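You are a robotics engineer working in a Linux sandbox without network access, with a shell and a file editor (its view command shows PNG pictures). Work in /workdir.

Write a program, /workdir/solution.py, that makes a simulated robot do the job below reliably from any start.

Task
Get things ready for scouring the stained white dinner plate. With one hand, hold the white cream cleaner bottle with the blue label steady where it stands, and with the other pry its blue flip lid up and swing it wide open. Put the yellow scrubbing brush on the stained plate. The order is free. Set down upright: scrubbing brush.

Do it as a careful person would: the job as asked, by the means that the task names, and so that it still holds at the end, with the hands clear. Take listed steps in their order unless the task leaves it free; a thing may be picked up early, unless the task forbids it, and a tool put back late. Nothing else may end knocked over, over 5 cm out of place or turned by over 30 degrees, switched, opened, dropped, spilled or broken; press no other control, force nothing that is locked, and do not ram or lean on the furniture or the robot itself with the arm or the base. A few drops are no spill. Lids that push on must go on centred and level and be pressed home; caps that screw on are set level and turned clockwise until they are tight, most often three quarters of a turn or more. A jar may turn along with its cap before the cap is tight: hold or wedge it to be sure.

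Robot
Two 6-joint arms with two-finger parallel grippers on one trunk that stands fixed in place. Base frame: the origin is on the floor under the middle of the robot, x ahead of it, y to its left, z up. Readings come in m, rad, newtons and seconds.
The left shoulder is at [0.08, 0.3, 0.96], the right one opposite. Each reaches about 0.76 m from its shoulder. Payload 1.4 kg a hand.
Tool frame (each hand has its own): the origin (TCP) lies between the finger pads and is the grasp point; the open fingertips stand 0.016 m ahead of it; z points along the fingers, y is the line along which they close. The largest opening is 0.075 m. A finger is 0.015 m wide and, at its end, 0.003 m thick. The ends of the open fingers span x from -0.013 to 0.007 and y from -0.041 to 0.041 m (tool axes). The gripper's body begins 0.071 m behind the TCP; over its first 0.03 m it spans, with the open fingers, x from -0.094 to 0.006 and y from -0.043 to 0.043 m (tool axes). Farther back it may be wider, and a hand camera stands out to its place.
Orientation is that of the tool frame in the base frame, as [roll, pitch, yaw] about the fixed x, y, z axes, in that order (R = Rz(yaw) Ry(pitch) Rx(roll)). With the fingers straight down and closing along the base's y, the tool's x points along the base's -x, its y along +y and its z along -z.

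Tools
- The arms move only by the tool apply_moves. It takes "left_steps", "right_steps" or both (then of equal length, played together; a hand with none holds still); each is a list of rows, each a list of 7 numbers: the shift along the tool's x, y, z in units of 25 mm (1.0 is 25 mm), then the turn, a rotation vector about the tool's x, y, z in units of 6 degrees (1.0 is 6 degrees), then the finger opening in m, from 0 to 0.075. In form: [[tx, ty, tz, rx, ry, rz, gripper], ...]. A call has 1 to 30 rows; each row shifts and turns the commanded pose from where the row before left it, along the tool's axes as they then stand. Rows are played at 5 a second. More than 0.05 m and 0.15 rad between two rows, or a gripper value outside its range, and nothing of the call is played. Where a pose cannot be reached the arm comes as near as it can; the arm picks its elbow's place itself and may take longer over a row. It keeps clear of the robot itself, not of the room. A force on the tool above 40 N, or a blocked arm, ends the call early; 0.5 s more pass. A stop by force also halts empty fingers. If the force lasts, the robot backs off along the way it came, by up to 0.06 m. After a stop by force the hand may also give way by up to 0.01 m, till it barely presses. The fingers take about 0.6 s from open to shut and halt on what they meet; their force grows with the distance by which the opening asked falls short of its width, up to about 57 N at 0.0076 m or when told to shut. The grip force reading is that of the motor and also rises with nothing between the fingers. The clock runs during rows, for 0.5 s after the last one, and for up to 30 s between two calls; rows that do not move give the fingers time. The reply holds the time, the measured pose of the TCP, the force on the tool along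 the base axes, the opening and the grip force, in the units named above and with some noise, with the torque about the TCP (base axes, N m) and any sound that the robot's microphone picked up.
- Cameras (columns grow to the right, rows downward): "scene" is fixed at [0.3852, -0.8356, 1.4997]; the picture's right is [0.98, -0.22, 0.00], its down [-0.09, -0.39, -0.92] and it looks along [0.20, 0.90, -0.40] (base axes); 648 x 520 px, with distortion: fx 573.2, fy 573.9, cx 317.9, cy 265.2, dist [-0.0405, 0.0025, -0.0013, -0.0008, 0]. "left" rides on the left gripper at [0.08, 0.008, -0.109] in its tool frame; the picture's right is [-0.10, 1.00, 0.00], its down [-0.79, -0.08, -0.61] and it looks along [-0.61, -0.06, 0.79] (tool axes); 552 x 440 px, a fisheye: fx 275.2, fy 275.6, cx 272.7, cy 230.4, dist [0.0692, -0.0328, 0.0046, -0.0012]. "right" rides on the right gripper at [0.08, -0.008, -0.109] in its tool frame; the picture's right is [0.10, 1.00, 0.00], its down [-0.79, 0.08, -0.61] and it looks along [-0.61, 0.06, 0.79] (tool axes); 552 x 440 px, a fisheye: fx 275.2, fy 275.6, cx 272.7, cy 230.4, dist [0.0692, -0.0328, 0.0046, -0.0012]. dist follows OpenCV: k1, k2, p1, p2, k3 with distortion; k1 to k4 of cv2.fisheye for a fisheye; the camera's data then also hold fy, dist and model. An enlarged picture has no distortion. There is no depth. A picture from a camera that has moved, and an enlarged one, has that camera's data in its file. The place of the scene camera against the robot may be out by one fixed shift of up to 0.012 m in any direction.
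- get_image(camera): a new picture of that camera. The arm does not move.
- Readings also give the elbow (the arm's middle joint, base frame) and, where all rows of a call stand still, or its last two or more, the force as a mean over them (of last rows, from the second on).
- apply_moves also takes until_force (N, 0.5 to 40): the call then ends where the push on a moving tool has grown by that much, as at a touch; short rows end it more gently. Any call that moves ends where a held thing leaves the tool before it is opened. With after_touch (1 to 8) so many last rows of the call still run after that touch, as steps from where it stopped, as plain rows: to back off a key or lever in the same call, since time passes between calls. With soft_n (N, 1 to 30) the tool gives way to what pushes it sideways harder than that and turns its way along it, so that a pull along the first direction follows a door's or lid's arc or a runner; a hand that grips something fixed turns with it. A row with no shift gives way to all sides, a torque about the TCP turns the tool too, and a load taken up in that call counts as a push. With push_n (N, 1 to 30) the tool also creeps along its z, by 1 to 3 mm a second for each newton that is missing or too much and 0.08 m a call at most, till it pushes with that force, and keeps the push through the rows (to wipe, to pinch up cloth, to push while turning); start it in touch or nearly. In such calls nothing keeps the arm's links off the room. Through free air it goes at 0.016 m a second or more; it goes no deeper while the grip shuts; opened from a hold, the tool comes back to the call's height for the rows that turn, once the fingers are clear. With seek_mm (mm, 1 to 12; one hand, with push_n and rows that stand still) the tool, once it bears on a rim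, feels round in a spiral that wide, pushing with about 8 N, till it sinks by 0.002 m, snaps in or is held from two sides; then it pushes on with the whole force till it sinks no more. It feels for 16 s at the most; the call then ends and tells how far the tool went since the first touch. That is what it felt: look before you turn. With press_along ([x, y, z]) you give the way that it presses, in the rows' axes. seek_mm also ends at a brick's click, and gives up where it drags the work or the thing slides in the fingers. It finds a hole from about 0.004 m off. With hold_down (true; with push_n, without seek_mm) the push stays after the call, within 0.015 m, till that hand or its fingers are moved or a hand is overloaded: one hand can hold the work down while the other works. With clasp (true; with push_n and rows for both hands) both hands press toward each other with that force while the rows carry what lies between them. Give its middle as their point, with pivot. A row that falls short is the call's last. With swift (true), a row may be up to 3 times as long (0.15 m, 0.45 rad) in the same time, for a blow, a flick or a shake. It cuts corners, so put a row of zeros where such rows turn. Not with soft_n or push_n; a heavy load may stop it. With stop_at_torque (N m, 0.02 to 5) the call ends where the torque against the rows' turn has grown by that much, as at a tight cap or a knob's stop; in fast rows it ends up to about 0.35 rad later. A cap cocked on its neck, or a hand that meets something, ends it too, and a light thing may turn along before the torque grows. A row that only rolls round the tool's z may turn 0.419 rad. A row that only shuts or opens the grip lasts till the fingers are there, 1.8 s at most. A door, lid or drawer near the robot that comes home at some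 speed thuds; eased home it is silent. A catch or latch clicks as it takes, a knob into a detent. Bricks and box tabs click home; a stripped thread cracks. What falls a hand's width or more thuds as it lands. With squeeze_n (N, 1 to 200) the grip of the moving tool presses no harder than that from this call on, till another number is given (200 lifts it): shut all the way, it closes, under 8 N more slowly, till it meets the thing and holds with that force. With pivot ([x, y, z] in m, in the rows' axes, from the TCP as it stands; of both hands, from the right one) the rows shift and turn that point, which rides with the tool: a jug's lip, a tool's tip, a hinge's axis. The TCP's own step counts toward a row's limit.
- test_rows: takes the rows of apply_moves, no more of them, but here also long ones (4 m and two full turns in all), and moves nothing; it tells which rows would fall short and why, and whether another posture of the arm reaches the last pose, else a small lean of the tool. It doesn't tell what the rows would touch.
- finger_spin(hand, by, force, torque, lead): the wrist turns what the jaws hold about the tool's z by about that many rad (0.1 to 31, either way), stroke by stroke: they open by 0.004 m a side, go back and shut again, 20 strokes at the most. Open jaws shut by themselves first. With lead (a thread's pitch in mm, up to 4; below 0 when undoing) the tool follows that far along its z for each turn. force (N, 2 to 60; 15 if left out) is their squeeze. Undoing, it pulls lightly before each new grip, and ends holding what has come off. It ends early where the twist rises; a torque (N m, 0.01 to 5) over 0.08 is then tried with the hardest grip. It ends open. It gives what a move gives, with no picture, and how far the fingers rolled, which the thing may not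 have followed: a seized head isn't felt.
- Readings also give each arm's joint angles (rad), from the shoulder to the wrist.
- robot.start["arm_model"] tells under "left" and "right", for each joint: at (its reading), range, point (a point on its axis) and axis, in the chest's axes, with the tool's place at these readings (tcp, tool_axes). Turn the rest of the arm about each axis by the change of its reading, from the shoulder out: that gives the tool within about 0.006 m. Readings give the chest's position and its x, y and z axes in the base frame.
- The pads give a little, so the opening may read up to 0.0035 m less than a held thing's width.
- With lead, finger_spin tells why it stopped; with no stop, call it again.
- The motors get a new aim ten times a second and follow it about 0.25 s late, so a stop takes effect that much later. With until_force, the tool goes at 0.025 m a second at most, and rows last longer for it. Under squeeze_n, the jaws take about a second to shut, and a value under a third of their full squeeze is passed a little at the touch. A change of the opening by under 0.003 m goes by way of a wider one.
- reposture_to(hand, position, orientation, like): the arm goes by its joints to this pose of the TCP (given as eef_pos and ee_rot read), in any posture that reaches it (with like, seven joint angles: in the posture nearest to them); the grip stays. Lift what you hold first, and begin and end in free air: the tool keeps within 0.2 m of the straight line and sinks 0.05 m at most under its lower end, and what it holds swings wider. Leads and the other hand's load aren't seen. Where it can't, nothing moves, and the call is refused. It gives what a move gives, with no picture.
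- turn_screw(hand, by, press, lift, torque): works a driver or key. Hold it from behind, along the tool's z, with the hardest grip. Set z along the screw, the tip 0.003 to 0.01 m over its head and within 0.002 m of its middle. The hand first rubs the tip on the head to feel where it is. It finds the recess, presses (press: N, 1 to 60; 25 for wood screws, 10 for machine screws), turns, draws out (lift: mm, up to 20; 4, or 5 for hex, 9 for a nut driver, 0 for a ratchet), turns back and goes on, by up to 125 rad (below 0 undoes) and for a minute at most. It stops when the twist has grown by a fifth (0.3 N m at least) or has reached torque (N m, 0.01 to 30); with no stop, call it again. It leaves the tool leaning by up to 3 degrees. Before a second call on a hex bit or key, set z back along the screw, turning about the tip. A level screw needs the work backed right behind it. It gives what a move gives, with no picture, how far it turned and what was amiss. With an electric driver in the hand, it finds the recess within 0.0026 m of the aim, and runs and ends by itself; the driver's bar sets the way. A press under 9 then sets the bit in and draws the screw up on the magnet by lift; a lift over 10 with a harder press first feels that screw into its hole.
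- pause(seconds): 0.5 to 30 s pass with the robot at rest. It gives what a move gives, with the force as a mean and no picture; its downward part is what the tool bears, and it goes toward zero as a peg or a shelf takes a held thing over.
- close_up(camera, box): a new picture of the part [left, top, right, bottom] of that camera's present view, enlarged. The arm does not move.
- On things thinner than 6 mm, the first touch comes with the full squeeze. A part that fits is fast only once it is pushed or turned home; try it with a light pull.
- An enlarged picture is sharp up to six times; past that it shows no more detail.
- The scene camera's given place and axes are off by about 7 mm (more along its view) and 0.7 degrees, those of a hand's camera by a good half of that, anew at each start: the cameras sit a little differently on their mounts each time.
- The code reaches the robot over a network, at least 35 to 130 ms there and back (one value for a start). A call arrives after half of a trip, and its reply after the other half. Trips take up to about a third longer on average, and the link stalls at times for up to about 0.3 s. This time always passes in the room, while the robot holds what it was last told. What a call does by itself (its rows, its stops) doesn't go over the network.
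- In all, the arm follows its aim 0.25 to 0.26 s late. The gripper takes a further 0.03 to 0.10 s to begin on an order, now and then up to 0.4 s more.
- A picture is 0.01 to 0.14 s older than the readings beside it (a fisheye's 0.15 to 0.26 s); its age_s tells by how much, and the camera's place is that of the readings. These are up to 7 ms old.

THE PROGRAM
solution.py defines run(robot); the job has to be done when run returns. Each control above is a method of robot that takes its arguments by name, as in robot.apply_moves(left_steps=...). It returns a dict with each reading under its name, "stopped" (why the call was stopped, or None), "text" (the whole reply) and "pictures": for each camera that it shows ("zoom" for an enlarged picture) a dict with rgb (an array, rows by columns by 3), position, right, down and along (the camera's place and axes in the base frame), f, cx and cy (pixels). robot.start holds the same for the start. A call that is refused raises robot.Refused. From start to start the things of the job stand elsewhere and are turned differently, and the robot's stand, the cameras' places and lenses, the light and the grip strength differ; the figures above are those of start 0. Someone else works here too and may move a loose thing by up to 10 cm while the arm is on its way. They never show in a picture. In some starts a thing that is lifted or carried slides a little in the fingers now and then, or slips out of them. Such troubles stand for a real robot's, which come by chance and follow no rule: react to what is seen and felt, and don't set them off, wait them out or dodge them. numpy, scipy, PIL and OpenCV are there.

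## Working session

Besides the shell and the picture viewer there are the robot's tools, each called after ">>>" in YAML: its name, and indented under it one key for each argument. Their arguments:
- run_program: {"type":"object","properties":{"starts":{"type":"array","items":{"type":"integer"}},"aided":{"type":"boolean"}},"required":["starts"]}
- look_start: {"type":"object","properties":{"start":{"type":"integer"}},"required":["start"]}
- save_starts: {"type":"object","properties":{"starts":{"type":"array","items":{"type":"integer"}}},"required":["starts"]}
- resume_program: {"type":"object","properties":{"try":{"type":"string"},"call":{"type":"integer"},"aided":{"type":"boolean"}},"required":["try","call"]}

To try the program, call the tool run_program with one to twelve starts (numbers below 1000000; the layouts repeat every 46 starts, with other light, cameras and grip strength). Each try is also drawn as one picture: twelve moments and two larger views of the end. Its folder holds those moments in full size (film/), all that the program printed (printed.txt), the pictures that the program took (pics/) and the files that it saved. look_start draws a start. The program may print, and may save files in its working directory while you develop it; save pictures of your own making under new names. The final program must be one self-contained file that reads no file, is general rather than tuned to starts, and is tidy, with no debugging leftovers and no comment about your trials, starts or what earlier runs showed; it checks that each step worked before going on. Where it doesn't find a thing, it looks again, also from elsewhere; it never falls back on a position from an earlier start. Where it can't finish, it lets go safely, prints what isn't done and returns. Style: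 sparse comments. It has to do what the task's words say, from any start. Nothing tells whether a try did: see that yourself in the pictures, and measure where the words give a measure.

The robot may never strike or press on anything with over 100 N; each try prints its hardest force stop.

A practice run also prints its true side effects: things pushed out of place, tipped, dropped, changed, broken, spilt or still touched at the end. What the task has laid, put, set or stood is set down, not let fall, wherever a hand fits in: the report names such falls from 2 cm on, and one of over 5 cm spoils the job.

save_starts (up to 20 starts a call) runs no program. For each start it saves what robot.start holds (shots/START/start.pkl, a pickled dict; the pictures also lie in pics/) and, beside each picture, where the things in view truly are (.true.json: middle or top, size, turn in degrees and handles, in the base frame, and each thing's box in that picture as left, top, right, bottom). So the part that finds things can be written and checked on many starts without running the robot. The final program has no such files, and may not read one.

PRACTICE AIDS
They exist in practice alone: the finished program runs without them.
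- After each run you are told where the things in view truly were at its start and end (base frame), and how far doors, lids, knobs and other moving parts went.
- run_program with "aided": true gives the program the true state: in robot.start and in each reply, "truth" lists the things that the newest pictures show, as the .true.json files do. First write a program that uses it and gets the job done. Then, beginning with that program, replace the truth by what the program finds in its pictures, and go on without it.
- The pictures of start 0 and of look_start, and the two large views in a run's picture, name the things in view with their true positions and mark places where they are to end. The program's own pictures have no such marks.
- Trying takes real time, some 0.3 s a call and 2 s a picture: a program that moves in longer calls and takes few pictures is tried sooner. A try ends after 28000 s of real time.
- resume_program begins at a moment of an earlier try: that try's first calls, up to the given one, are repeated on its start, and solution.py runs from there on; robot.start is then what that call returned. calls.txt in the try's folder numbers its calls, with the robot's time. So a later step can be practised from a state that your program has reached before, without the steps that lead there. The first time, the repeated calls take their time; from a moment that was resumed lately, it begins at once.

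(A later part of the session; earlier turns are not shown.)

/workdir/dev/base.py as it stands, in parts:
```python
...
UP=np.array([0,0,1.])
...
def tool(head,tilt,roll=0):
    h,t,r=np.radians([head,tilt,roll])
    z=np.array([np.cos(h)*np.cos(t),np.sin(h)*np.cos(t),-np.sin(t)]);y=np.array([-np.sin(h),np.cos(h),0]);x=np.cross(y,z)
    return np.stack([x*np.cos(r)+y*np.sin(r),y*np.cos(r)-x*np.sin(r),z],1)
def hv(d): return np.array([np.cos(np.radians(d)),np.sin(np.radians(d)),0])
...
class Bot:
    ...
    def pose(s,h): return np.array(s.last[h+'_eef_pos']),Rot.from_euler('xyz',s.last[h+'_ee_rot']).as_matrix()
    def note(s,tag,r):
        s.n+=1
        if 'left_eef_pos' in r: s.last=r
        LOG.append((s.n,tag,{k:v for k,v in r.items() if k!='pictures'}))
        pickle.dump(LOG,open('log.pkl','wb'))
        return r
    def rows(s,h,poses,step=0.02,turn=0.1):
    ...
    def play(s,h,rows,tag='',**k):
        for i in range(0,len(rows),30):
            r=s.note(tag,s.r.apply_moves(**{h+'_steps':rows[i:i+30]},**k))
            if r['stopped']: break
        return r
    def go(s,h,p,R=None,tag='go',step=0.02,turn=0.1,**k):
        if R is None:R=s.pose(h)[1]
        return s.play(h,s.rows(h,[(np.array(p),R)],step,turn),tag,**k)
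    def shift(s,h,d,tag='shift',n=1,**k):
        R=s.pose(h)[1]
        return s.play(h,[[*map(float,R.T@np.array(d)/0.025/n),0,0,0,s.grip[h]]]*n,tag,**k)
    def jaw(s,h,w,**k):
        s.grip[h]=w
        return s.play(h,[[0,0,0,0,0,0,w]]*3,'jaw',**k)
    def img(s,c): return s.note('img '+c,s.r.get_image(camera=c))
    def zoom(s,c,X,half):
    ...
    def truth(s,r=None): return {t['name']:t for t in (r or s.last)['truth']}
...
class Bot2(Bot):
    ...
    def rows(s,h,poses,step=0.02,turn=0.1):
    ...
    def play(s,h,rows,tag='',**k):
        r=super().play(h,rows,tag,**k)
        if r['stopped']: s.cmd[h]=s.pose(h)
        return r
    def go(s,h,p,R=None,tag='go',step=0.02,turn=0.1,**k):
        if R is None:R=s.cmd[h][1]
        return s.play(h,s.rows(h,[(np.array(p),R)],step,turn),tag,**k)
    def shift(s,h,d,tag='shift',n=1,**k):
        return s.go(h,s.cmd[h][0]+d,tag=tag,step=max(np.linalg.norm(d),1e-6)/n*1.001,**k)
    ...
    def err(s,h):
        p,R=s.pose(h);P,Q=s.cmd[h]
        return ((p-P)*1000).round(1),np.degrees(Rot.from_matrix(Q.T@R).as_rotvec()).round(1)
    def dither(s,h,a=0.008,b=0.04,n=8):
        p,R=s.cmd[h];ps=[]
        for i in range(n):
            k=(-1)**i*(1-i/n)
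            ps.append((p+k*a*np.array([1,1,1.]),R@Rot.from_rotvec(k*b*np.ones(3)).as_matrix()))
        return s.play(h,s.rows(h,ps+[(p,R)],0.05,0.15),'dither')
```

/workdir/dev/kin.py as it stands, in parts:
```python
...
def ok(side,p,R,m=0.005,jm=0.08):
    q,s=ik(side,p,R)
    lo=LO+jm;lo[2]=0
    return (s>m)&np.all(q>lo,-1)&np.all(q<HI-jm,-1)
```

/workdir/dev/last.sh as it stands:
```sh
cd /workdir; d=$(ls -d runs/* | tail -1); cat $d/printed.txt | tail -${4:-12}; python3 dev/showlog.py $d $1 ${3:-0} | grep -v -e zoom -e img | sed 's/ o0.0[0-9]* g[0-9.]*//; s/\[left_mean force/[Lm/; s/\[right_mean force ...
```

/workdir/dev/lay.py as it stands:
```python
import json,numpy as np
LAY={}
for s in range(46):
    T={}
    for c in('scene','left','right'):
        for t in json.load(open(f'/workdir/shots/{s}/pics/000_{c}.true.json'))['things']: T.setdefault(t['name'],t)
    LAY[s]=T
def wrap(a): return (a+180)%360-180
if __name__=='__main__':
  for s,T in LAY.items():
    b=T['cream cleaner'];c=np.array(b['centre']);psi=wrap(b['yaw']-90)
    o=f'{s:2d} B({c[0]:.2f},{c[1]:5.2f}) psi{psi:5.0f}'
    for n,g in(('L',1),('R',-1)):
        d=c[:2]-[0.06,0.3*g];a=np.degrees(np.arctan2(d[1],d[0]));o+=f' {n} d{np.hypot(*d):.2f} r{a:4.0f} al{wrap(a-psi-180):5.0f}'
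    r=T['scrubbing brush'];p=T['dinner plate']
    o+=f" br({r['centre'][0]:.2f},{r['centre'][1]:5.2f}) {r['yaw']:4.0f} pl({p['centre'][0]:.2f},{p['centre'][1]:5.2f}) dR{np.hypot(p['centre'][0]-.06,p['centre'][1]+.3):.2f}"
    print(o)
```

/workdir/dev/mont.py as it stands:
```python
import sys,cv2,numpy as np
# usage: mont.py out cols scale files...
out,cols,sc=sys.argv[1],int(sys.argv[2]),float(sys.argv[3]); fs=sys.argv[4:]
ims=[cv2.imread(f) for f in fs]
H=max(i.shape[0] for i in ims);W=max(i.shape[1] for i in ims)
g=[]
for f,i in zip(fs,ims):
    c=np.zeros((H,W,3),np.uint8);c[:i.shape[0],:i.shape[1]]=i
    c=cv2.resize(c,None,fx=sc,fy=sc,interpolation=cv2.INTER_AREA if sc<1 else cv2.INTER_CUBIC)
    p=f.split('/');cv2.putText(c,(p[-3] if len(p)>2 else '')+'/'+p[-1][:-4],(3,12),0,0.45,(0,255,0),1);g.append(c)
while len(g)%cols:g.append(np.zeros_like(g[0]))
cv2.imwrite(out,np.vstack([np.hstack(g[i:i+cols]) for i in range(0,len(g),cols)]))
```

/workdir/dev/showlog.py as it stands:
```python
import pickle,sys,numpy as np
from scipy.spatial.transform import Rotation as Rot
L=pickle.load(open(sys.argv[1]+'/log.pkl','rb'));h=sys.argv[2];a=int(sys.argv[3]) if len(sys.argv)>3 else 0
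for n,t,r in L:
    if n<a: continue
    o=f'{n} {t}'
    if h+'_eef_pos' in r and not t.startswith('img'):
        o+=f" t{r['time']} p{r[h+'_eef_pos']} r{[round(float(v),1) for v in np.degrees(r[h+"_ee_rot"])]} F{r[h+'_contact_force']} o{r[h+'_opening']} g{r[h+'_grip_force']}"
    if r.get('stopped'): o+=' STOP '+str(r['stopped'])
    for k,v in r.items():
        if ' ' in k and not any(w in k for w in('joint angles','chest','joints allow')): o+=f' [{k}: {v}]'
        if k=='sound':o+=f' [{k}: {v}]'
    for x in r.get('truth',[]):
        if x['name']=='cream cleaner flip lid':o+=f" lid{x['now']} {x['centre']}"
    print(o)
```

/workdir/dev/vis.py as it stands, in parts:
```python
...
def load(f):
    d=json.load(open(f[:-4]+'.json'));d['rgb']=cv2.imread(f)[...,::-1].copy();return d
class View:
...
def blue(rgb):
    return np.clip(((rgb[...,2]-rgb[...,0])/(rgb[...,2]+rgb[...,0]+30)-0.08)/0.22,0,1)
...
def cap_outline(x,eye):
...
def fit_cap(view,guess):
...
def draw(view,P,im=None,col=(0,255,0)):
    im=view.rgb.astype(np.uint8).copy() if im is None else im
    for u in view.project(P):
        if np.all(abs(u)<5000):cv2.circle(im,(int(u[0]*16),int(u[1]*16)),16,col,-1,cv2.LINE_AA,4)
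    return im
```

>>> resume_program:
  try: "runs/018_start32"
  call: 34
  aided: true

```text
start 32: the program ran to its end; ended at 61 s after 19 calls; force stops 0; side effects: cream cleaner is still touched; cream cleaner lid is still touched; picture: runs/019_start32/film.png
truly, at the start (base frame, m): cream cleaner middle [0.491, 0.045, 1.003], turned 126.0 degrees; cream cleaner flip lid middle [0.491, 0.045, 1.11], turned to -0.0 degrees (shut 0.0, open 150.0); scrubbing brush middle [0.476, -0.276, 0.942], turned 121.0 degrees; dinner plate middle [0.755, -0.283, 0.912], turned -111.0 degrees; dishwasher start button middle [0.445, -0.26, 0.771], slid to -0.0 (shut 0.0, open 0.002); dishwasher power button middle [0.445, 0.08, 0.771], slid to -0.0 (shut 0.0, open 0.002); dishwasher program dial middle [0.436, 0.02, 0.777], turned to 0.0 degrees (shut 0.0, open 240.0)
truly, at the end (base frame, m): cream cleaner middle [0.489, 0.036, 1.004], turned 126.0 degrees; cream cleaner flip lid middle [0.483, 0.03, 1.117], turned to 17.4 degrees (shut 0.0, open 150.0); scrubbing brush middle [0.476, -0.276, 0.942], turned 121.0 degrees; dinner plate middle [0.755, -0.283, 0.912], turned -111.0 degrees
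truly, parts that move: cream cleaner flip lid turns from 0 (shut) to 150 (open) degrees: -0 at the start, -0 to 17.4 on the way, 17.4 at the end; dishwasher start button slides from 0 (shut) to 2 (open) mm: -0 at the start, -0 to -0 on the way, -0 at the end; dishwasher power button slides from 0 (shut) to 2 (open) mm: -0 at the start, -0 to -0 on the way, -0 at the end; dishwasher program dial turns from 0 (shut) to 240 (open) degrees: 0 at the start, 0 to 0 on the way, 0 at the end
[-0.09, 0.03, 0.13] 0.0386 57.8 [-0.7  2.  -3.2] [-0.4  0.8  0.2]
[-0.08, 0.13, -0.04] 0.0386 57.6 [-0.3  0.9 -3.5] [-0.1  1.2  0.3]
[-0.05, 0.11, -0.08] 0.0386 57.6 [-0.6  0.3 -3.7] [0.1 1.4 0.4]
[0.0, 0.11, -0.13] 0.0386 57.5 [ 0.1 -0.3 -3.5] [0.3 1.  0.4]
[-0.03, 0.1, -0.13] 0.0386 58.6 [-0.   0.2 -3.4] [0.4 1.4 0.5]
```

```bash
cd /workdir; bash dev/last.sh right 6 0 0;  python3 dev/mont.py dev/m.png 4 0.6 $(ls -d runs/* | tail -1)/pics/*zoom.png
```

```text
2 shift t51.2 p[0.5015, 0.0339, 1.1086] r[-177.1, 85.2, -141.0] F[1.6, 2.4, 1.5] lid-0.0 [0.488, 0.037, 1.111]
3 dither t53.6 p[0.5018, 0.0333, 1.1016] r[-178.5, 84.8, -142.4] F[-1.7, -0.2, -0.3] lid-0.0 [0.488, 0.037, 1.111]
4 jaw t55.3 p[0.5014, 0.0338, 1.1017] r[-179.2, 84.8, -143.0] F[-1.6, -0.9, -0.8] [Lm: [-0.51, 0.62, 3.6]] [Rm: [-1.13, -0.7, -0.19]] lid0.0 [0.488, 0.036, 1.111]
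8 arc t56.5 p[0.5004, 0.0351, 1.103] r[-178.3, 88.2, -142.0] F[0.5, 1.5, -0.6] lid3.4 [0.488, 0.036, 1.112]
10 arc t57.5 p[0.5001, 0.0335, 1.104] r[1.1, 88.2, 37.1] F[2.6, 1.2, 1.4] lid6.5 [0.486, 0.035, 1.113]
12 arc t58.5 p[0.499, 0.0323, 1.1051] r[1.9, 84.4, 37.8] F[1.7, 2.2, 1.5] lid9.9 [0.485, 0.033, 1.114]
14 arc t59.5 p[0.4988, 0.031, 1.1064] r[1.5, 80.0, 37.2] F[1.0, 1.8, 2.6] lid14.1 [0.484, 0.032, 1.116]
16 arc t60.5 p[0.4977, 0.0309, 1.1076] r[1.4, 76.4, 37.0] F[2.7, 2.2, 1.7] lid17.4 [0.483, 0.03, 1.117]
```

View /workdir/dev/m.png

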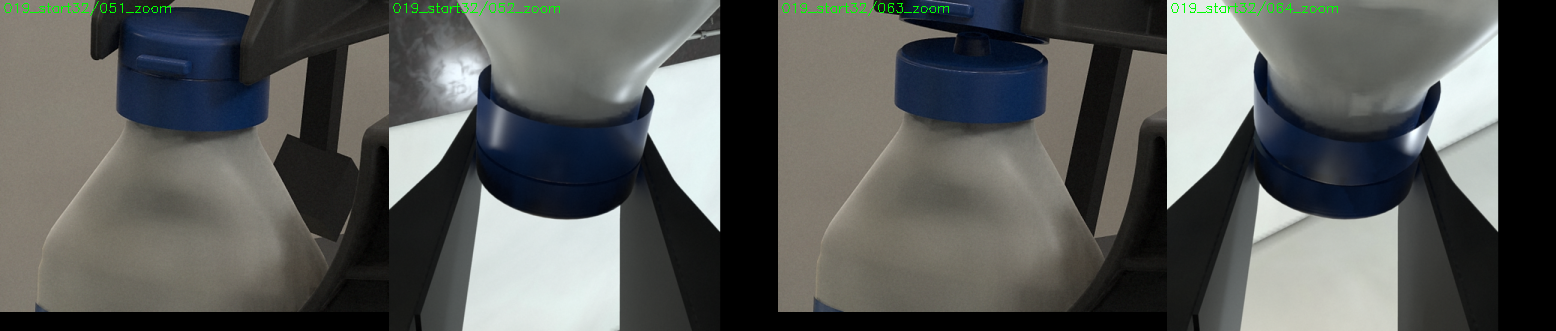

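```bash
cd /workdir; cat runs/019_start32/calls.txt | tail -20 | head -9; cat > dev/exp.py <<'E'
def run(robot):
    b=Bot2(robot);b.grip={'left':0.0,'right':0.0};b.img('scene');T=b.truth()
    c=np.array(T['cream cleaner flip lid']['centre']);yaw=T['cream cleaner']['yaw'];psi=yaw-90;n=hv(psi);h='right'
    ax=np.cross(n,UP);p,R=b.pose(h);pad=np.array([0.002,0,0.010]);m=p+R@pad;arm=0.02*n+0.003*UP;piv=m-arm
    def at(a,t):
        Q=Rot.from_rotvec(ax*np.radians(t)).as_matrix()@R
        return piv+Rot.from_rotvec(ax*np.radians(a)).apply(arm)-Q@pad,Q
    b.play(h,b.rows(h,[at(a,a) for a in(3,6,9,12)]),'twist');b.img('scene')
    b.jaw(h,0,squeeze_n=4)
    for a in range(12,160,30):
        b.play(h,b.rows(h,[at(a+k,max(0,12-(a+k-12)/4)) for k in(6,12,18,24,30)]),'swing');b.img('scene');print(a+30,b.last['right_opening'],b.last['right_grip_force'],*b.err(h))
        b.zoom('scene',c+0.02*UP,0.07)
    b.jaw(h,0.075);b.shift(h,0.05*UP-0.03*n,n=3);b.zoom('right',c,0.06);b.zoom('scene',c+0.02*UP,0.07)
E
cat dev/base.py dev/vis.py dev/exp.py > solution.py
```

```text
34 50.4 s apply_moves
35 50.4 s get_image
36 51.2 s apply_moves
37 53.6 s apply_moves
38 55.3 s apply_moves
39 55.4 s get_image
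40 55.4 s close_up
41 55.5 s close_up
42 56.5 s apply_moves
```

>>> resume_program:
  try: "runs/019_start32"
  call: 38
  aided: true

```text
start 32: the program ran to its end; ended at 70 s after 24 calls; force stops 0; side effects: cream cleaner is still touched; picture: runs/020_start32/film.png
truly, at the start (base frame, m): cream cleaner middle [0.491, 0.045, 1.003], turned 126.0 degrees; cream cleaner flip lid middle [0.491, 0.045, 1.11], turned to -0.0 degrees (shut 0.0, open 150.0); scrubbing brush middle [0.476, -0.276, 0.942], turned 121.0 degrees; dinner plate middle [0.755, -0.283, 0.912], turned -111.0 degrees; dishwasher start button middle [0.445, -0.26, 0.771], slid to -0.0 (shut 0.0, open 0.002); dishwasher power button middle [0.445, 0.08, 0.771], slid to -0.0 (shut 0.0, open 0.002); dishwasher program dial middle [0.436, 0.02, 0.777], turned to 0.0 degrees (shut 0.0, open 240.0)
truly, at the end (base frame, m): cream cleaner middle [0.479, 0.025, 1.003], turned 123.0 degrees; cream cleaner flip lid middle [0.476, 0.023, 1.111], turned to -0.0 degrees (shut 0.0, open 150.0); scrubbing brush middle [0.476, -0.276, 0.942], turned 121.0 degrees; dinner plate middle [0.755, -0.283, 0.912], turned -111.0 degrees
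truly, parts that move: cream cleaner flip lid turns from 0 (shut) to 150 (open) degrees: -0 at the start, -0 to 11 on the way, -0 at the end; dishwasher start button slides from 0 (shut) to 2 (open) mm: -0 at the start, -0 to -0 on the way, -0 at the end; dishwasher power button slides from 0 (shut) to 2 (open) mm: -0 at the start, -0 to -0 on the way, -0 at the end; dishwasher program dial turns from 0 (shut) to 240 (open) degrees: 0 at the start, 0 to 0 on the way, 0 at the end
42 0.0393 7.4 [  0.8   1.1 -10.9] [0.  1.  0.1]
72 0.0393 7.3 [  4.3   1.9 -15.7] [0.3 1.7 0.2]
102 0.0393 7.5 [  4.8   1.7 -14.6] [0.4 1.9 0.2]
132 0.0395 5.2 [ 5.9  1.6 -9.4] [0.5 1.1 0.2]
162 0.0395 5.7 [ 7.1  2.  -0.1] [ 0.5 -0.3  0.2]
```

```bash
cd /workdir; bash dev/last.sh right 6 0 0;  python3 dev/mont.py dev/m.png 4 0.6 $(ls -d runs/* | tail -1)/pics/*zoom.png
```

```text
2 twist t56.8 p[0.5003, 0.0326, 1.1053] r[1.3, 83.9, 37.3] F[-0.2, 1.7, 2.4] lid10.8 [0.486, 0.034, 1.115]
4 jaw t58.0 p[0.4999, 0.0331, 1.1054] r[1.4, 83.7, 37.4] F[0.4, 0.7, 0.0] [Lm: [-0.84, 0.2, 3.31]] [Rm: [1.03, 0.78, 1.08]] lid11.0 [0.486, 0.034, 1.115]
5 swing t59.6 p[0.4961, 0.0307, 1.1025] r[178.5, 88.3, -145.3] F[5.2, 3.3, -4.1] lid-0.0 [0.484, 0.032, 1.111]
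9 swing t61.4 p[0.492, 0.026, 1.1028] r[179.4, 83.1, -144.7] F[7.3, 6.3, -2.2] lid0.1 [0.48, 0.028, 1.111]
12 swing t63.0 p[0.4841, 0.0197, 1.1029] r[179.0, 82.9, -145.2] F[12.6, 7.6, -0.5] lid0.1 [0.473, 0.021, 1.111]
15 swing t65.2 p[0.4783, 0.0146, 1.1021] r[179.0, 83.7, -145.3] F[7.2, 4.5, -1.2] lid0.2 [0.468, 0.016, 1.111]
18 swing t66.9 p[0.476, 0.0124, 1.1018] r[178.9, 85.1, -145.4] F[8.5, 6.2, 0.5] lid0.1 [0.465, 0.014, 1.111]
21 jaw t68.4 p[0.4746, 0.0118, 1.1061] r[178.2, 85.5, -146.0] F[5.9, 4.6, 1.6] [Lm: [-2.08, -1.6, 2.87]] [Rm: [5.48, 4.76, 0.84]] lid-0.0 [0.476, 0.022, 1.111]
22 shift t69.5 p[0.4469, -0.0095, 1.1471] r[178.8, 84.5, -145.2] F[0.3, 1.2, -2.7] lid-0.0 [0.476, 0.023, 1.111]
```

View /workdir/dev/m.png

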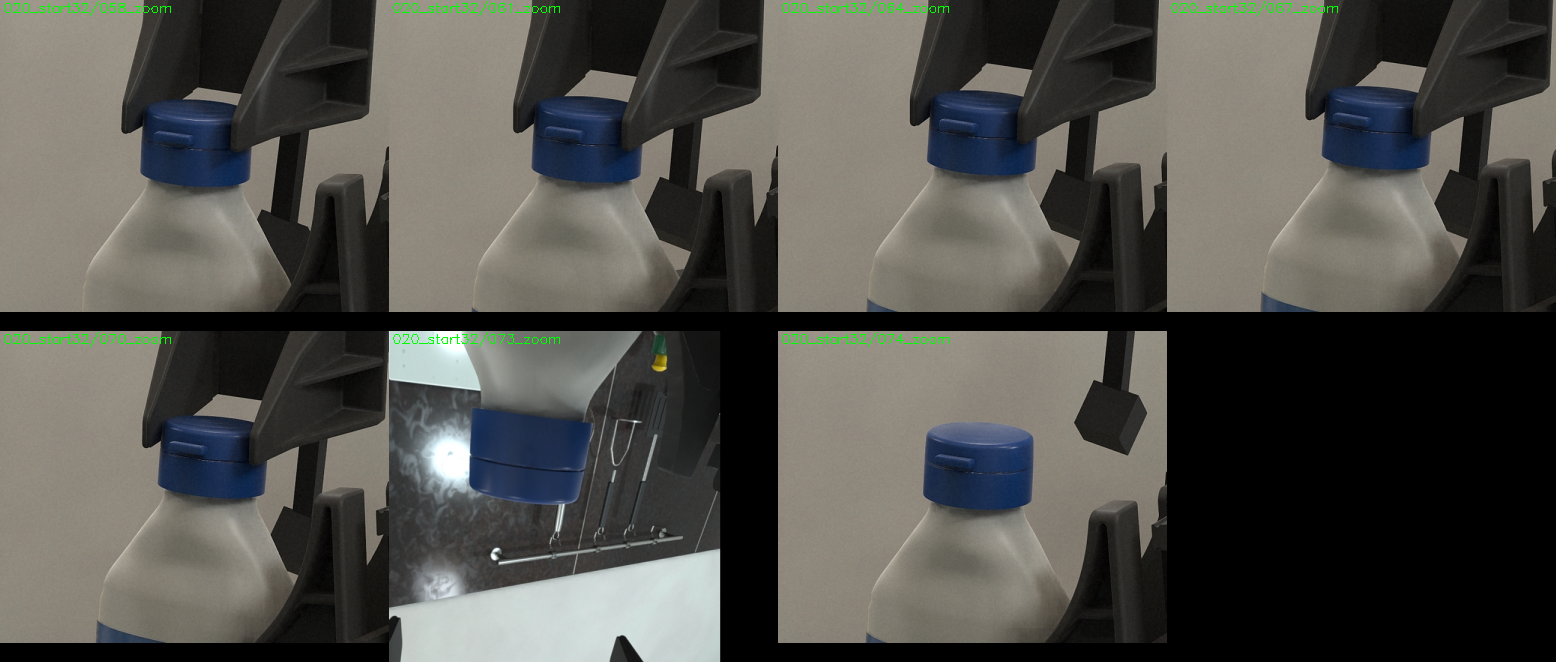

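```bash
cd /workdir; cat > dev/exp.py <<'E'
def run(robot):
    b=Bot2(robot);b.grip={'left':0.0,'right':0.0};b.img('scene');T=b.truth()
    c=np.array(T['cream cleaner flip lid']['centre']);yaw=T['cream cleaner']['yaw'];psi=yaw-90;n=hv(psi);h='right'
    ax=np.cross(n,UP);p,R=b.pose(h);pad=np.array([0.002,0,0.008]);m=p+R@pad;arm=0.02*n+0.003*UP;piv=m-arm
    def at(a,Q): return piv+Rot.from_rotvec(ax*np.radians(a)).apply(arm)-Q@pad,Q
    def tw(a): return Rot.from_rotvec(ax*np.radians(a)).as_matrix()
    th=0
    for d,Q in ((25,R),(35,tool(psi,22)),(35,tool(psi,22)),(35,tool(psi,22)),(35,tool(psi,22))):
        if th:
            b.go(h,*at(th,Q));b.dither(h,0.004,0.02,6);b.img('scene');b.jaw(h,0,squeeze_n=20);b.img('scene')
        b.play(h,b.rows(h,[at(th+a,tw(a)@Q) for a in range(5,d+1,5)]),'twist');b.img('scene');print(th+d,b.last['right_opening'],b.last['right_grip_force'],b.last['right_torque'],*b.err(h))
        th+=d-2
        b.zoom('scene',c+0.02*UP,0.07)
        b.jaw(h,0.06)
    b.shift(h,0.05*UP-0.03*n,n=3);b.zoom('right',c,0.06);b.zoom('scene',c+0.02*UP,0.07)
E
cat dev/base.py dev/vis.py dev/exp.py > solution.py
```

```text
(no output)
```

>>> resume_program:
  try: "runs/019_start32"
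  call: 38
  aided: true

```text
start 32: the program ran to its end; ended at 103 s after 45 calls; force stops 0; side effects: cream cleaner is still touched; picture: runs/021_start32/film.png
truly, at the start (base frame, m): cream cleaner middle [0.491, 0.045, 1.003], turned 126.0 degrees; cream cleaner flip lid middle [0.491, 0.045, 1.11], turned to -0.0 degrees (shut 0.0, open 150.0); scrubbing brush middle [0.476, -0.276, 0.942], turned 121.0 degrees; dinner plate middle [0.755, -0.283, 0.912], turned -111.0 degrees; dishwasher start button middle [0.445, -0.26, 0.771], slid to -0.0 (shut 0.0, open 0.002); dishwasher power button middle [0.445, 0.08, 0.771], slid to -0.0 (shut 0.0, open 0.002); dishwasher program dial middle [0.436, 0.02, 0.777], turned to 0.0 degrees (shut 0.0, open 240.0)
truly, at the end (base frame, m): cream cleaner middle [0.49, 0.036, 1.003], turned 126.0 degrees; cream cleaner flip lid middle [0.453, 0.009, 1.112], turned to 150.0 degrees (shut 0.0, open 150.0); scrubbing brush middle [0.476, -0.276, 0.942], turned 121.0 degrees; dinner plate middle [0.755, -0.283, 0.912], turned -111.0 degrees
truly, parts that move: cream cleaner flip lid turns from 0 (shut) to 150 (open) degrees: -0 at the start, -0 to 150 on the way, 150 at the end; dishwasher start button slides from 0 (shut) to 2 (open) mm: -0 at the start, -0 to -0 on the way, -0 at the end; dishwasher power button slides from 0 (shut) to 2 (open) mm: -0 at the start, -0 to -0 on the way, -0 at the end; dishwasher program dial turns from 0 (shut) to 240 (open) degrees: 0 at the start, 0 to 0 on the way, 0 at the end
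25 0.0386 58.2 [-0.05, 0.08, -0.31] [1.7 0.4 3.4] [0.5 0.5 0.3]
58 0.0381 16.7 [0.1, 0.2, -0.23] [ 1.3 -1.3  8. ] [ 0.5 -0.3  0.6]
91 0.0375 15.8 [0.11, 0.12, -0.19] [ 1.5 -1.2  8.3] [ 0.4 -0.5  0.5]
124 0.0365 15.9 [0.03, 0.12, -0.08] [ 1.4 -0.4  6.4] [ 0.5 -0.1  0.6]
157 0.0 0.2 [-0.01, 0.17, 0.03] [-0.3 -0.5 25.1] [ 0.4 -3.5  0.5]
```

```bash
cd /workdir; cat > dev/lidlog.py <<'E'
import pickle,sys,glob,numpy as np
d=sys.argv[1] if len(sys.argv)>1 else sorted(glob.glob('runs/*'))[-1]
L=pickle.load(open(d+'/log.pkl','rb'));last='';o=[]
for n,t,r in L:
    T={x['name']:x for x in r.get('truth',[])}
    if r.get('stopped'): o.append(f'{n} STOP {r["stopped"]}')
    if t.startswith('img') and 'cream cleaner flip lid' in T and 'cream cleaner' in T:
        B=T['cream cleaner'];o.append(f"{n} {last}: lid {T['cream cleaner flip lid']['now']} B {B['centre']} yaw {B['yaw']} tilt {B['tilt']}")
    elif t!='zoom': last=t
print('\n'.join(o))
E
python3 dev/lidlog.py;  python3 dev/mont.py dev/m.png 4 0.6 $(ls -d runs/* | tail -1)/pics/*zoom.png
```

```text
1 : lid 0.0 B [0.491, 0.039, 1.003] yaw 126.0 tilt 2
3 twist: lid 24.0 B [0.49, 0.037, 1.003] yaw 126.0 tilt 3
4 twist: lid 24.0 B [0.49, 0.037, 1.003] yaw 126.0 tilt 3
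9 dither: lid 23.9 B [0.49, 0.038, 1.003] yaw 126.0 tilt 3
11 jaw: lid 24.0 B [0.49, 0.038, 1.003] yaw 126.0 tilt 3
13 twist: lid 61.0 B [0.49, 0.037, 1.003] yaw 126.0 tilt 3
18 dither: lid 61.0 B [0.49, 0.037, 1.003] yaw 126.0 tilt 3
20 jaw: lid 61.2 B [0.49, 0.037, 1.003] yaw 126.0 tilt 3
22 twist: lid 100.3 B [0.49, 0.037, 1.003] yaw 126.0 tilt 3
27 dither: lid 100.3 B [0.49, 0.037, 1.003] yaw 126.0 tilt 3
29 jaw: lid 100.5 B [0.49, 0.037, 1.003] yaw 126.0 tilt 3
31 twist: lid 139.4 B [0.49, 0.036, 1.003] yaw 126.0 tilt 3
36 dither: lid 139.8 B [0.49, 0.036, 1.003] yaw 126.0 tilt 3
38 jaw: lid 140.9 B [0.49, 0.036, 1.003] yaw 126.0 tilt 3
40 twist: lid 150.0 B [0.49, 0.036, 1.003] yaw 126.0 tilt 3
```

View /workdir/dev/m.png

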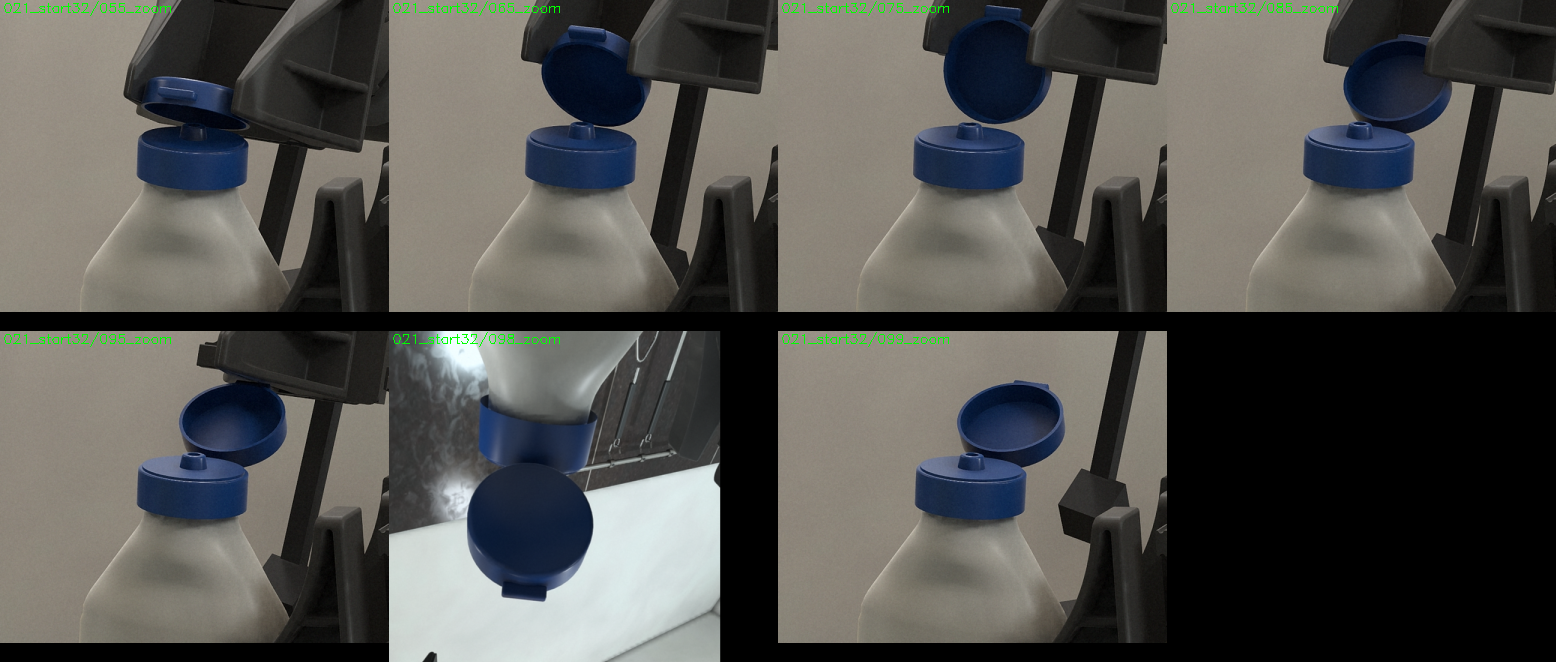

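```bash
cd /workdir; ls runs/018_start32/pics/*.png; cat > dev/t1.py <<'E'
import sys;sys.path.insert(0,'dev')
from vis import *
import glob
ims=[]
for f in sorted(glob.glob('runs/018_start32/pics/*zoom.png'))[:4]:
    v=View(load(f));x,q=fit_cap(v,np.array([0.497,0.034,1.09]));print(f,x.round(4),q)
    ims.append(np.vstack([draw(v,cap_outline(x,v.pos)[0]),np.repeat((blue(v.rgb)*255).astype(np.uint8)[...,None],3,2)]))
cv2.imwrite('dev/m.png',cv2.resize(np.hstack(ims)[...,::-1],None,fx=.8,fy=.8))
E
python3 dev/t1.py
```

```text
runs/018_start32/pics/031_scene.png
runs/018_start32/pics/033_zoom.png
runs/018_start32/pics/037_zoom.png
runs/018_start32/pics/040_zoom.png
runs/018_start32/pics/044_zoom.png
runs/018_start32/pics/045_right.png
runs/018_start32/pics/047_zoom.png
runs/018_start32/pics/048_scene.png
runs/018_start32/pics/049_zoom.png
runs/018_start32/pics/050_right.png
runs/018_start32/pics/033_zoom.png [0.4963 0.0331 1.0891 0.0546 0.0225] 0.8333333333333334
runs/018_start32/pics/037_zoom.png [0.4985 0.0343 1.0905 0.0451 0.0243] 0.7083333333333334
runs/018_start32/pics/040_zoom.png [ 0.5035  0.0359  1.0957  0.0188 -0.0332] 0.5277777777777778
runs/018_start32/pics/044_zoom.png [0.4994 0.0344 1.0928 0.0474 0.0074] 0.6666666666666666
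```

View /workdir/dev/m.png

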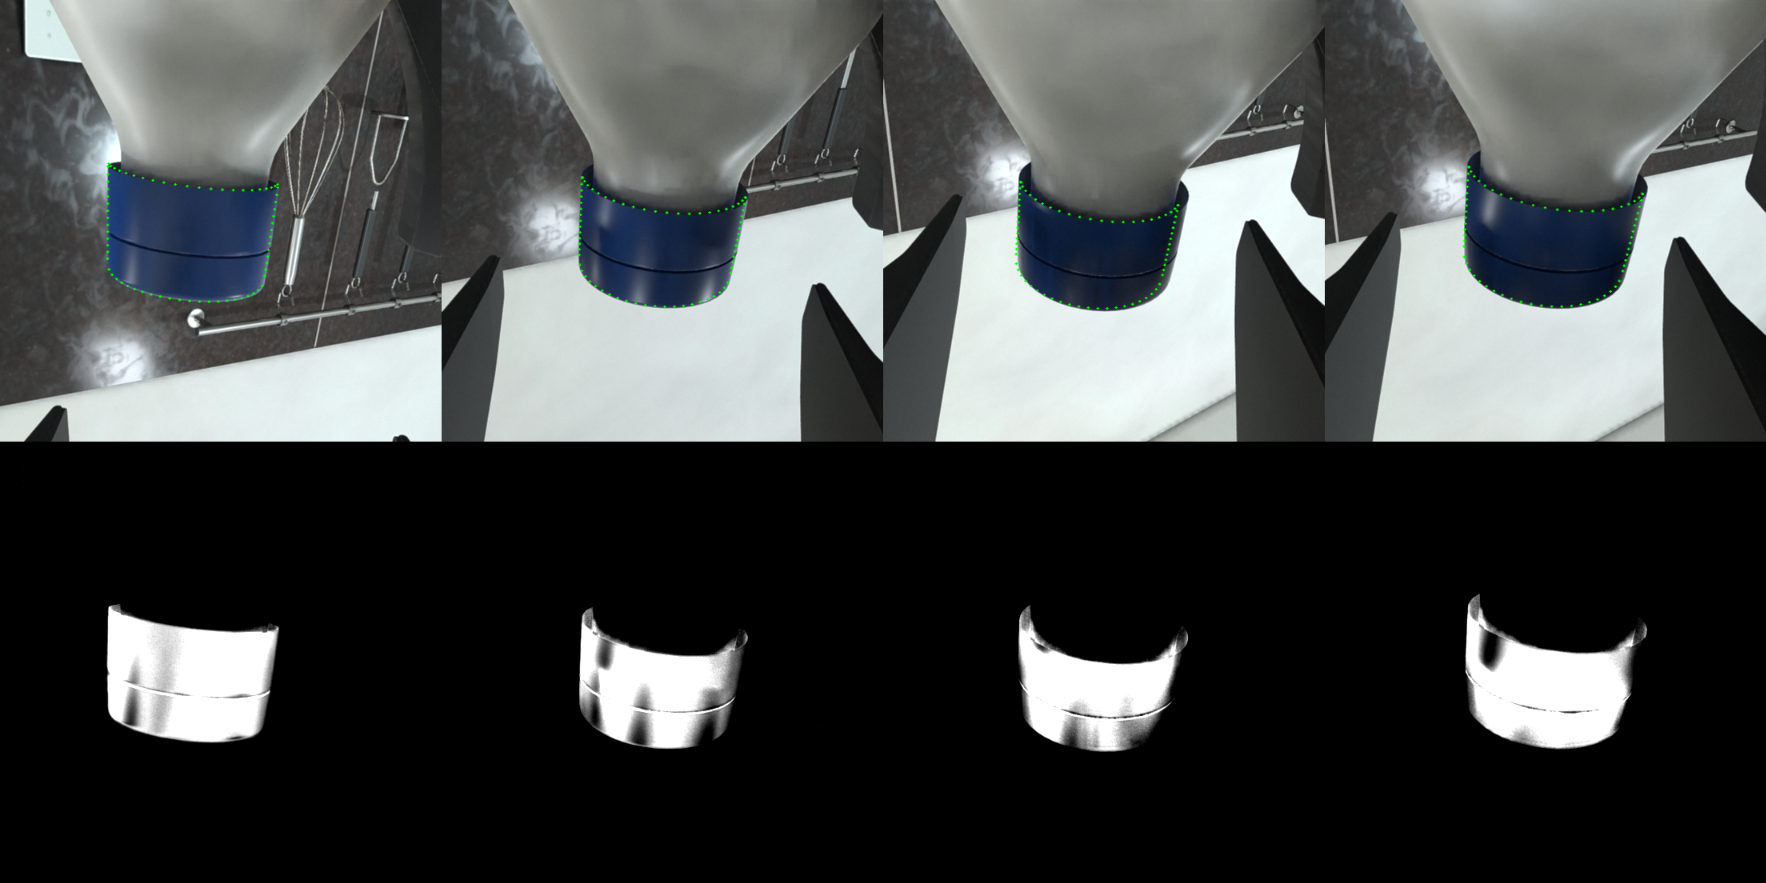

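```bash
cd /workdir; cat > dev/exp.py <<'E'
def run(robot):
    b=Bot2(robot);b.grip={'left':0.0,'right':0.06};b.img('scene');T=b.truth()
    c=np.array(T['cream cleaner flip lid']['centre']);yaw=T['cream cleaner']['yaw'];psi=yaw-90;n=hv(psi);h='right'
    ax=np.cross(n,UP);p,R=b.pose(h);pad=np.array([0.002,0,0.008]);m=p+R@pad;arm=0.02*n+0.003*UP;piv=m-arm
    def tw(a): return Rot.from_rotvec(ax*np.radians(a)).as_matrix()
    for dz in(-0.003,-0.006,0.003,0.006,0.009):
        b.go(h,p+dz*UP,R);b.dither(h,0.004,0.02,6);print(dz,*b.err(h));b.jaw(h,0,squeeze_n=200);b.zoom('scene',c,0.04)
        b.play(h,b.rows(h,[(piv+tw(a)@(p+dz*UP-piv),tw(a)@R) for a in (3,6,9,12)]),f'twist {dz}');b.img('scene');print(b.last['right_opening'],b.last['right_torque'],*b.err(h))
        b.play(h,b.rows(h,[(piv+tw(a)@(p+dz*UP-piv),tw(a)@R) for a in (8,4,0,-4,0)]),'back');b.img('scene')
        b.jaw(h,0.06)
E
cat dev/base.py dev/vis.py dev/exp.py > solution.py
```

```text
(no output)
```

>>> resume_program:
  try: "runs/019_start32"
  call: 37
  aided: true

```text
start 32: the program ran to its end; ended at 98 s after 47 calls; force stops 0; side effects: cream cleaner is still touched; picture: runs/022_start32/film.png
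truly, at the start (base frame, m): cream cleaner middle [0.491, 0.045, 1.003], turned 126.0 degrees; cream cleaner flip lid middle [0.491, 0.045, 1.11], turned to -0.0 degrees (shut 0.0, open 150.0); scrubbing brush middle [0.476, -0.276, 0.942], turned 121.0 degrees; dinner plate middle [0.755, -0.283, 0.912], turned -111.0 degrees; dishwasher start button middle [0.445, -0.26, 0.771], slid to -0.0 (shut 0.0, open 0.002); dishwasher power button middle [0.445, 0.08, 0.771], slid to -0.0 (shut 0.0, open 0.002); dishwasher program dial middle [0.436, 0.02, 0.777], turned to 0.0 degrees (shut 0.0, open 240.0)
truly, at the end (base frame, m): cream cleaner middle [0.491, 0.038, 1.003], turned 126.0 degrees; cream cleaner flip lid middle [0.488, 0.036, 1.111], turned to -0.0 degrees (shut 0.0, open 150.0); scrubbing brush middle [0.476, -0.276, 0.942], turned 121.0 degrees; dinner plate middle [0.755, -0.283, 0.912], turned -111.0 degrees
truly, parts that move: cream cleaner flip lid turns from 0 (shut) to 150 (open) degrees: -0 at the start, -0 to 10.7 on the way, -0 at the end; dishwasher start button slides from 0 (shut) to 2 (open) mm: -0 at the start, -0 to -0 on the way, -0 at the end; dishwasher power button slides from 0 (shut) to 2 (open) mm: -0 at the start, -0 to -0 on the way, -0 at the end; dishwasher program dial turns from 0 (shut) to 240 (open) degrees: 0 at the start, 0 to 0 on the way, 0 at the end
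-0.003 [-0.1  0.6  0.3] [ 0.1 -0.  -0. ]
0.0386 [-0.09, 0.24, -0.12] [-1.7 -0.1 -2. ] [-0.1  1.5  0.4]
-0.006 [-0.3 -0.1  0.6] [ 0.1 -0.1  0.1]
0.0389 [-0.16, 0.28, 0.0] [-1.9  0.6 -2.6] [-0.1  1.8  0.5]
0.003 [0.8 0.6 0.1] [-0.  -0.1  0.1]
0.0385 [-0.02, 0.15, -0.11] [0.1 0.5 1. ] [0.2 0.5 0.4]
0.006 [0.3 0.2 0. ] [-0.  -0.1  0.1]
0.0385 [-0.16, 0.22, -0.07] [-0.8  0.4 -2.2] [0.1 1.4 0.5]
0.009 [0.  0.9 0.8] [-0.1 -0.2 -0. ]
0.0 [0.0, 0.1, 0.02] [0.1 0.4 5.6] [ 0.2 -0.3  0.3]
```

```bash
cd /workdir; python3 dev/lidlog.py;  python3 dev/mont.py dev/m.png 3 0.7 $(ls -d runs/* | tail -1)/pics/*zoom.png
```

```text
1 : lid -0.0 B [0.491, 0.039, 1.003] yaw 126.0 tilt 2
5 jaw: lid -0.0 B [0.491, 0.038, 1.003] yaw 126.0 tilt 2
8 twist -0.003: lid 0.8 B [0.489, 0.037, 1.003] yaw 125.0 tilt 3
10 back: lid 0.2 B [0.49, 0.039, 1.003] yaw 126.0 tilt 2
17 twist -0.006: lid 0.6 B [0.489, 0.037, 1.003] yaw 125.0 tilt 3
19 back: lid 0.1 B [0.491, 0.039, 1.003] yaw 126.0 tilt 2
26 twist 0.003: lid 10.7 B [0.49, 0.037, 1.003] yaw 126.0 tilt 3
28 back: lid 2.0 B [0.491, 0.038, 1.003] yaw 126.0 tilt 2
35 twist 0.006: lid 2.8 B [0.489, 0.036, 1.003] yaw 126.0 tilt 3
37 back: lid 0.7 B [0.491, 0.038, 1.003] yaw 126.0 tilt 2
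44 twist 0.009: lid -0.0 B [0.491, 0.038, 1.003] yaw 126.0 tilt 2
46 back: lid -0.0 B [0.491, 0.038, 1.003] yaw 126.0 tilt 2
```

View /workdir/dev/m.png

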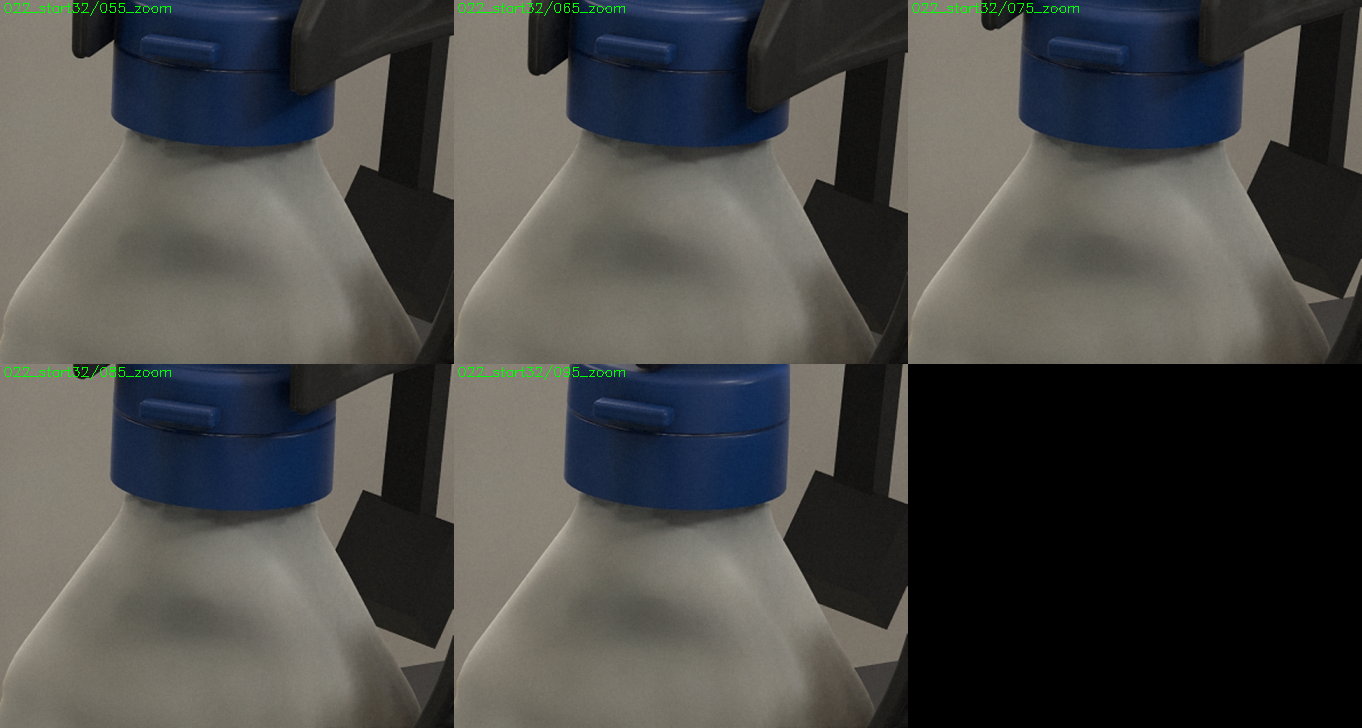

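```bash
cd /workdir; cat > dev/t1.py <<'E'
import sys;sys.path.insert(0,'dev')
from kin import *
from lay import LAY
for k in('cream cleaner','scrubbing brush','dinner plate'):
    print(k,{tuple(T[k]['size']) for T in LAY.values()},{tuple(T[k]['foot_top_z']) for T in LAY.values()})
print({n for T in LAY.values() for n in T})
for x in(0.22,0.26,0.30):
  for z in(1.08,1.12,1.16,1.2,1.25,1.3):
    t=[t for t in range(-40,91,5) if ok(1,np.array([x,0.25,z]),tool(-25,t))];print(x,z,(t[0],t[-1]) if t else None,end=' | ')
  print()
import pickle
print(np.array([pickle.load(open(f'shots/{s}/start.pkl','rb'))['left_eef_pos'] for s in range(46)]).round(2).tolist())
print({tuple(np.round(pickle.load(open(f'shots/{s}/start.pkl','rb'))['left_ee_rot'],1)) for s in range(46)})
E
python3 dev/t1.py
```

```text
cream cleaner {(0.08, 0.046, 0.205)} {(0.9, 1.105)}
scrubbing brush {(0.163, 0.063, 0.084)} {(0.9, 0.984)}
dinner plate {(0.27, 0.266, 0.025)} {(0.9, 0.925)}
{'mug', 'cream cleaner flip lid', 'dishwasher power button', 'bottle cap', 'dishwasher start button', 'scrubbing brush', 'pull nozzle', 'teaspoon', 'washing-up liquid bottle', 'scouring sponge', 'checked tea towel', 'sink plug', 'dinner plate', 'dishwasher program dial', 'striped dishcloth', 'dishwasher tablet', 'cream cleaner', 'middle cupboard drawer'}
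0.22 1.08 (5, 65) | 0.22 1.12 (5, 55) | 0.22 1.16 (5, 45) | 0.22 1.2 (-35, 35) | 0.22 1.25 (-40, 25) | 0.22 1.3 (-40, 15) | 
0.26 1.08 (0, 70) | 0.26 1.12 (-10, 60) | 0.26 1.16 (-25, 50) | 0.26 1.2 (-40, 40) | 0.26 1.25 (-40, 30) | 0.26 1.3 (-40, 20) | 
0.3 1.08 (-10, 70) | 0.3 1.12 (-20, 60) | 0.3 1.16 (-30, 50) | 0.3 1.2 (-40, 45) | 0.3 1.25 (-40, 35) | 0.3 1.3 (-40, 25) | 
[[0.31, 0.3, 0.89], [0.31, 0.3, 0.88], [0.4, 0.3, 0.89], [0.31, 0.3, 1.03], [0.4, 0.3, 0.89], [0.31, 0.3, 0.89], [0.31, 0.3, 1.03], [0.31, 0.3, 0.88], [0.31, 0.3, 1.03], [0.31, 0.3, 1.03], [0.31, 0.3, 0.88], [0.29, 0.38, 0.88], [0.31, 0.3, 0.88], [0.31, 0.3, 0.89], [0.4, 0.3, 0.89], [0.31, 0.3, 0.89], [0.31, 0.3, 0.89], [0.31, 0.3, 0.89], [0.24, 0.46, 1.03], [0.31, 0.3, 0.88], [0.31, 0.3, 0.88], [0.4, 0.3, 0.89], [0.31, 0.3, 0.88], [0.31, 0.3, 0.89], [0.3, 0.3, 0.89], [0.31, 0.3, 0.89], [0.31, 0.3, 0.88], [0.31, 0.3, 0.88], [0.31, 0.3, 0.89], [0.31, 0.3, 1.03], [0.31, 0.3, 0.89], [0.31, 0.3, 0.88], [0.31, 0.3, 0.89], [0.31, 0.3, 0.88], [0.3, 0.3, 0.89], [0.3, 0.3, 0.89], [0.31, 0.3, 0.89], [0.3, 0.3, 0.89], [0.31, 0.3, 0.89], [0.31, 0.3, 0.88], [0.31, 0.3, 0.88], [0.31, 0.3, 0.88], [0.4, 0.3, 0.88], [0.3, 0.3, 0.89], [0.4, 0.3, 0.89], [0.4, 0.3, 0.89]]
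{(np.float64(-3.1), np.float64(0.0), np.float64(3.1)), (np.float64(3.1), np.float64(0.0), np.float64(-3.1)), (np.float64(3.1), np.float64(-0.0), np.float64(3.1))}
```

```bash
cd /workdir; cat > dev/exp.py <<'E'
def both(b,f):
    rows={h:b.rows(h,f(g,b.cmd[h][0]),0.04,0.14) for h,g in(('left',1),('right',-1))}
    n=max(map(len,rows.values()))
    for h in rows: rows[h]+=[[0,0,0,0,0,0,b.grip[h]]]*(n-len(rows[h]))
    for i in range(0,n,30):
        r=b.note('both',b.r.apply_moves(left_steps=rows['left'][i:i+30],right_steps=rows['right'][i:i+30]))
    for h in rows:
        if np.abs(b.err(h)[0]).max()>10: print(h,b.err(h))
def run(robot):
    b=Bot2(robot);T=b.truth()
    json.dump(list(T.values()),open('truth.json','w'))
    B=np.array(T['cream cleaner']['centre']);S=np.array(T['scrubbing brush']['centre'])
    both(b,lambda g,p:[([0.24,p[1],p[2]+0.01],tool(0,90)),([0.24,p[1],1.02],tool(0,80)),([0.27,0.3*g,1.15],tool(-25*g,48))])
    b.img('scene');b.zoom('scene',B,0.17);b.zoom('scene',S,0.13)
    for h in('left','right'): b.img(h)
    b.zoom('right',S,0.15)
    both(b,lambda g,p:[([0.27,0.3*g,1.22],tool(-25*g,28))])
    for h in('left','right'): b.img(h);b.zoom(h,B,0.15)
    both(b,lambda g,p:[([0.27,0.42*g,1.24],tool(50*g,-15))])
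    for h in('left','right'):
        p,R=b.pose(h);b.zoom(h,p+R@[0,0,0.01],0.055)
E
cat dev/base.py dev/vis.py dev/exp.py > solution.py
```

```text
(no output)
```

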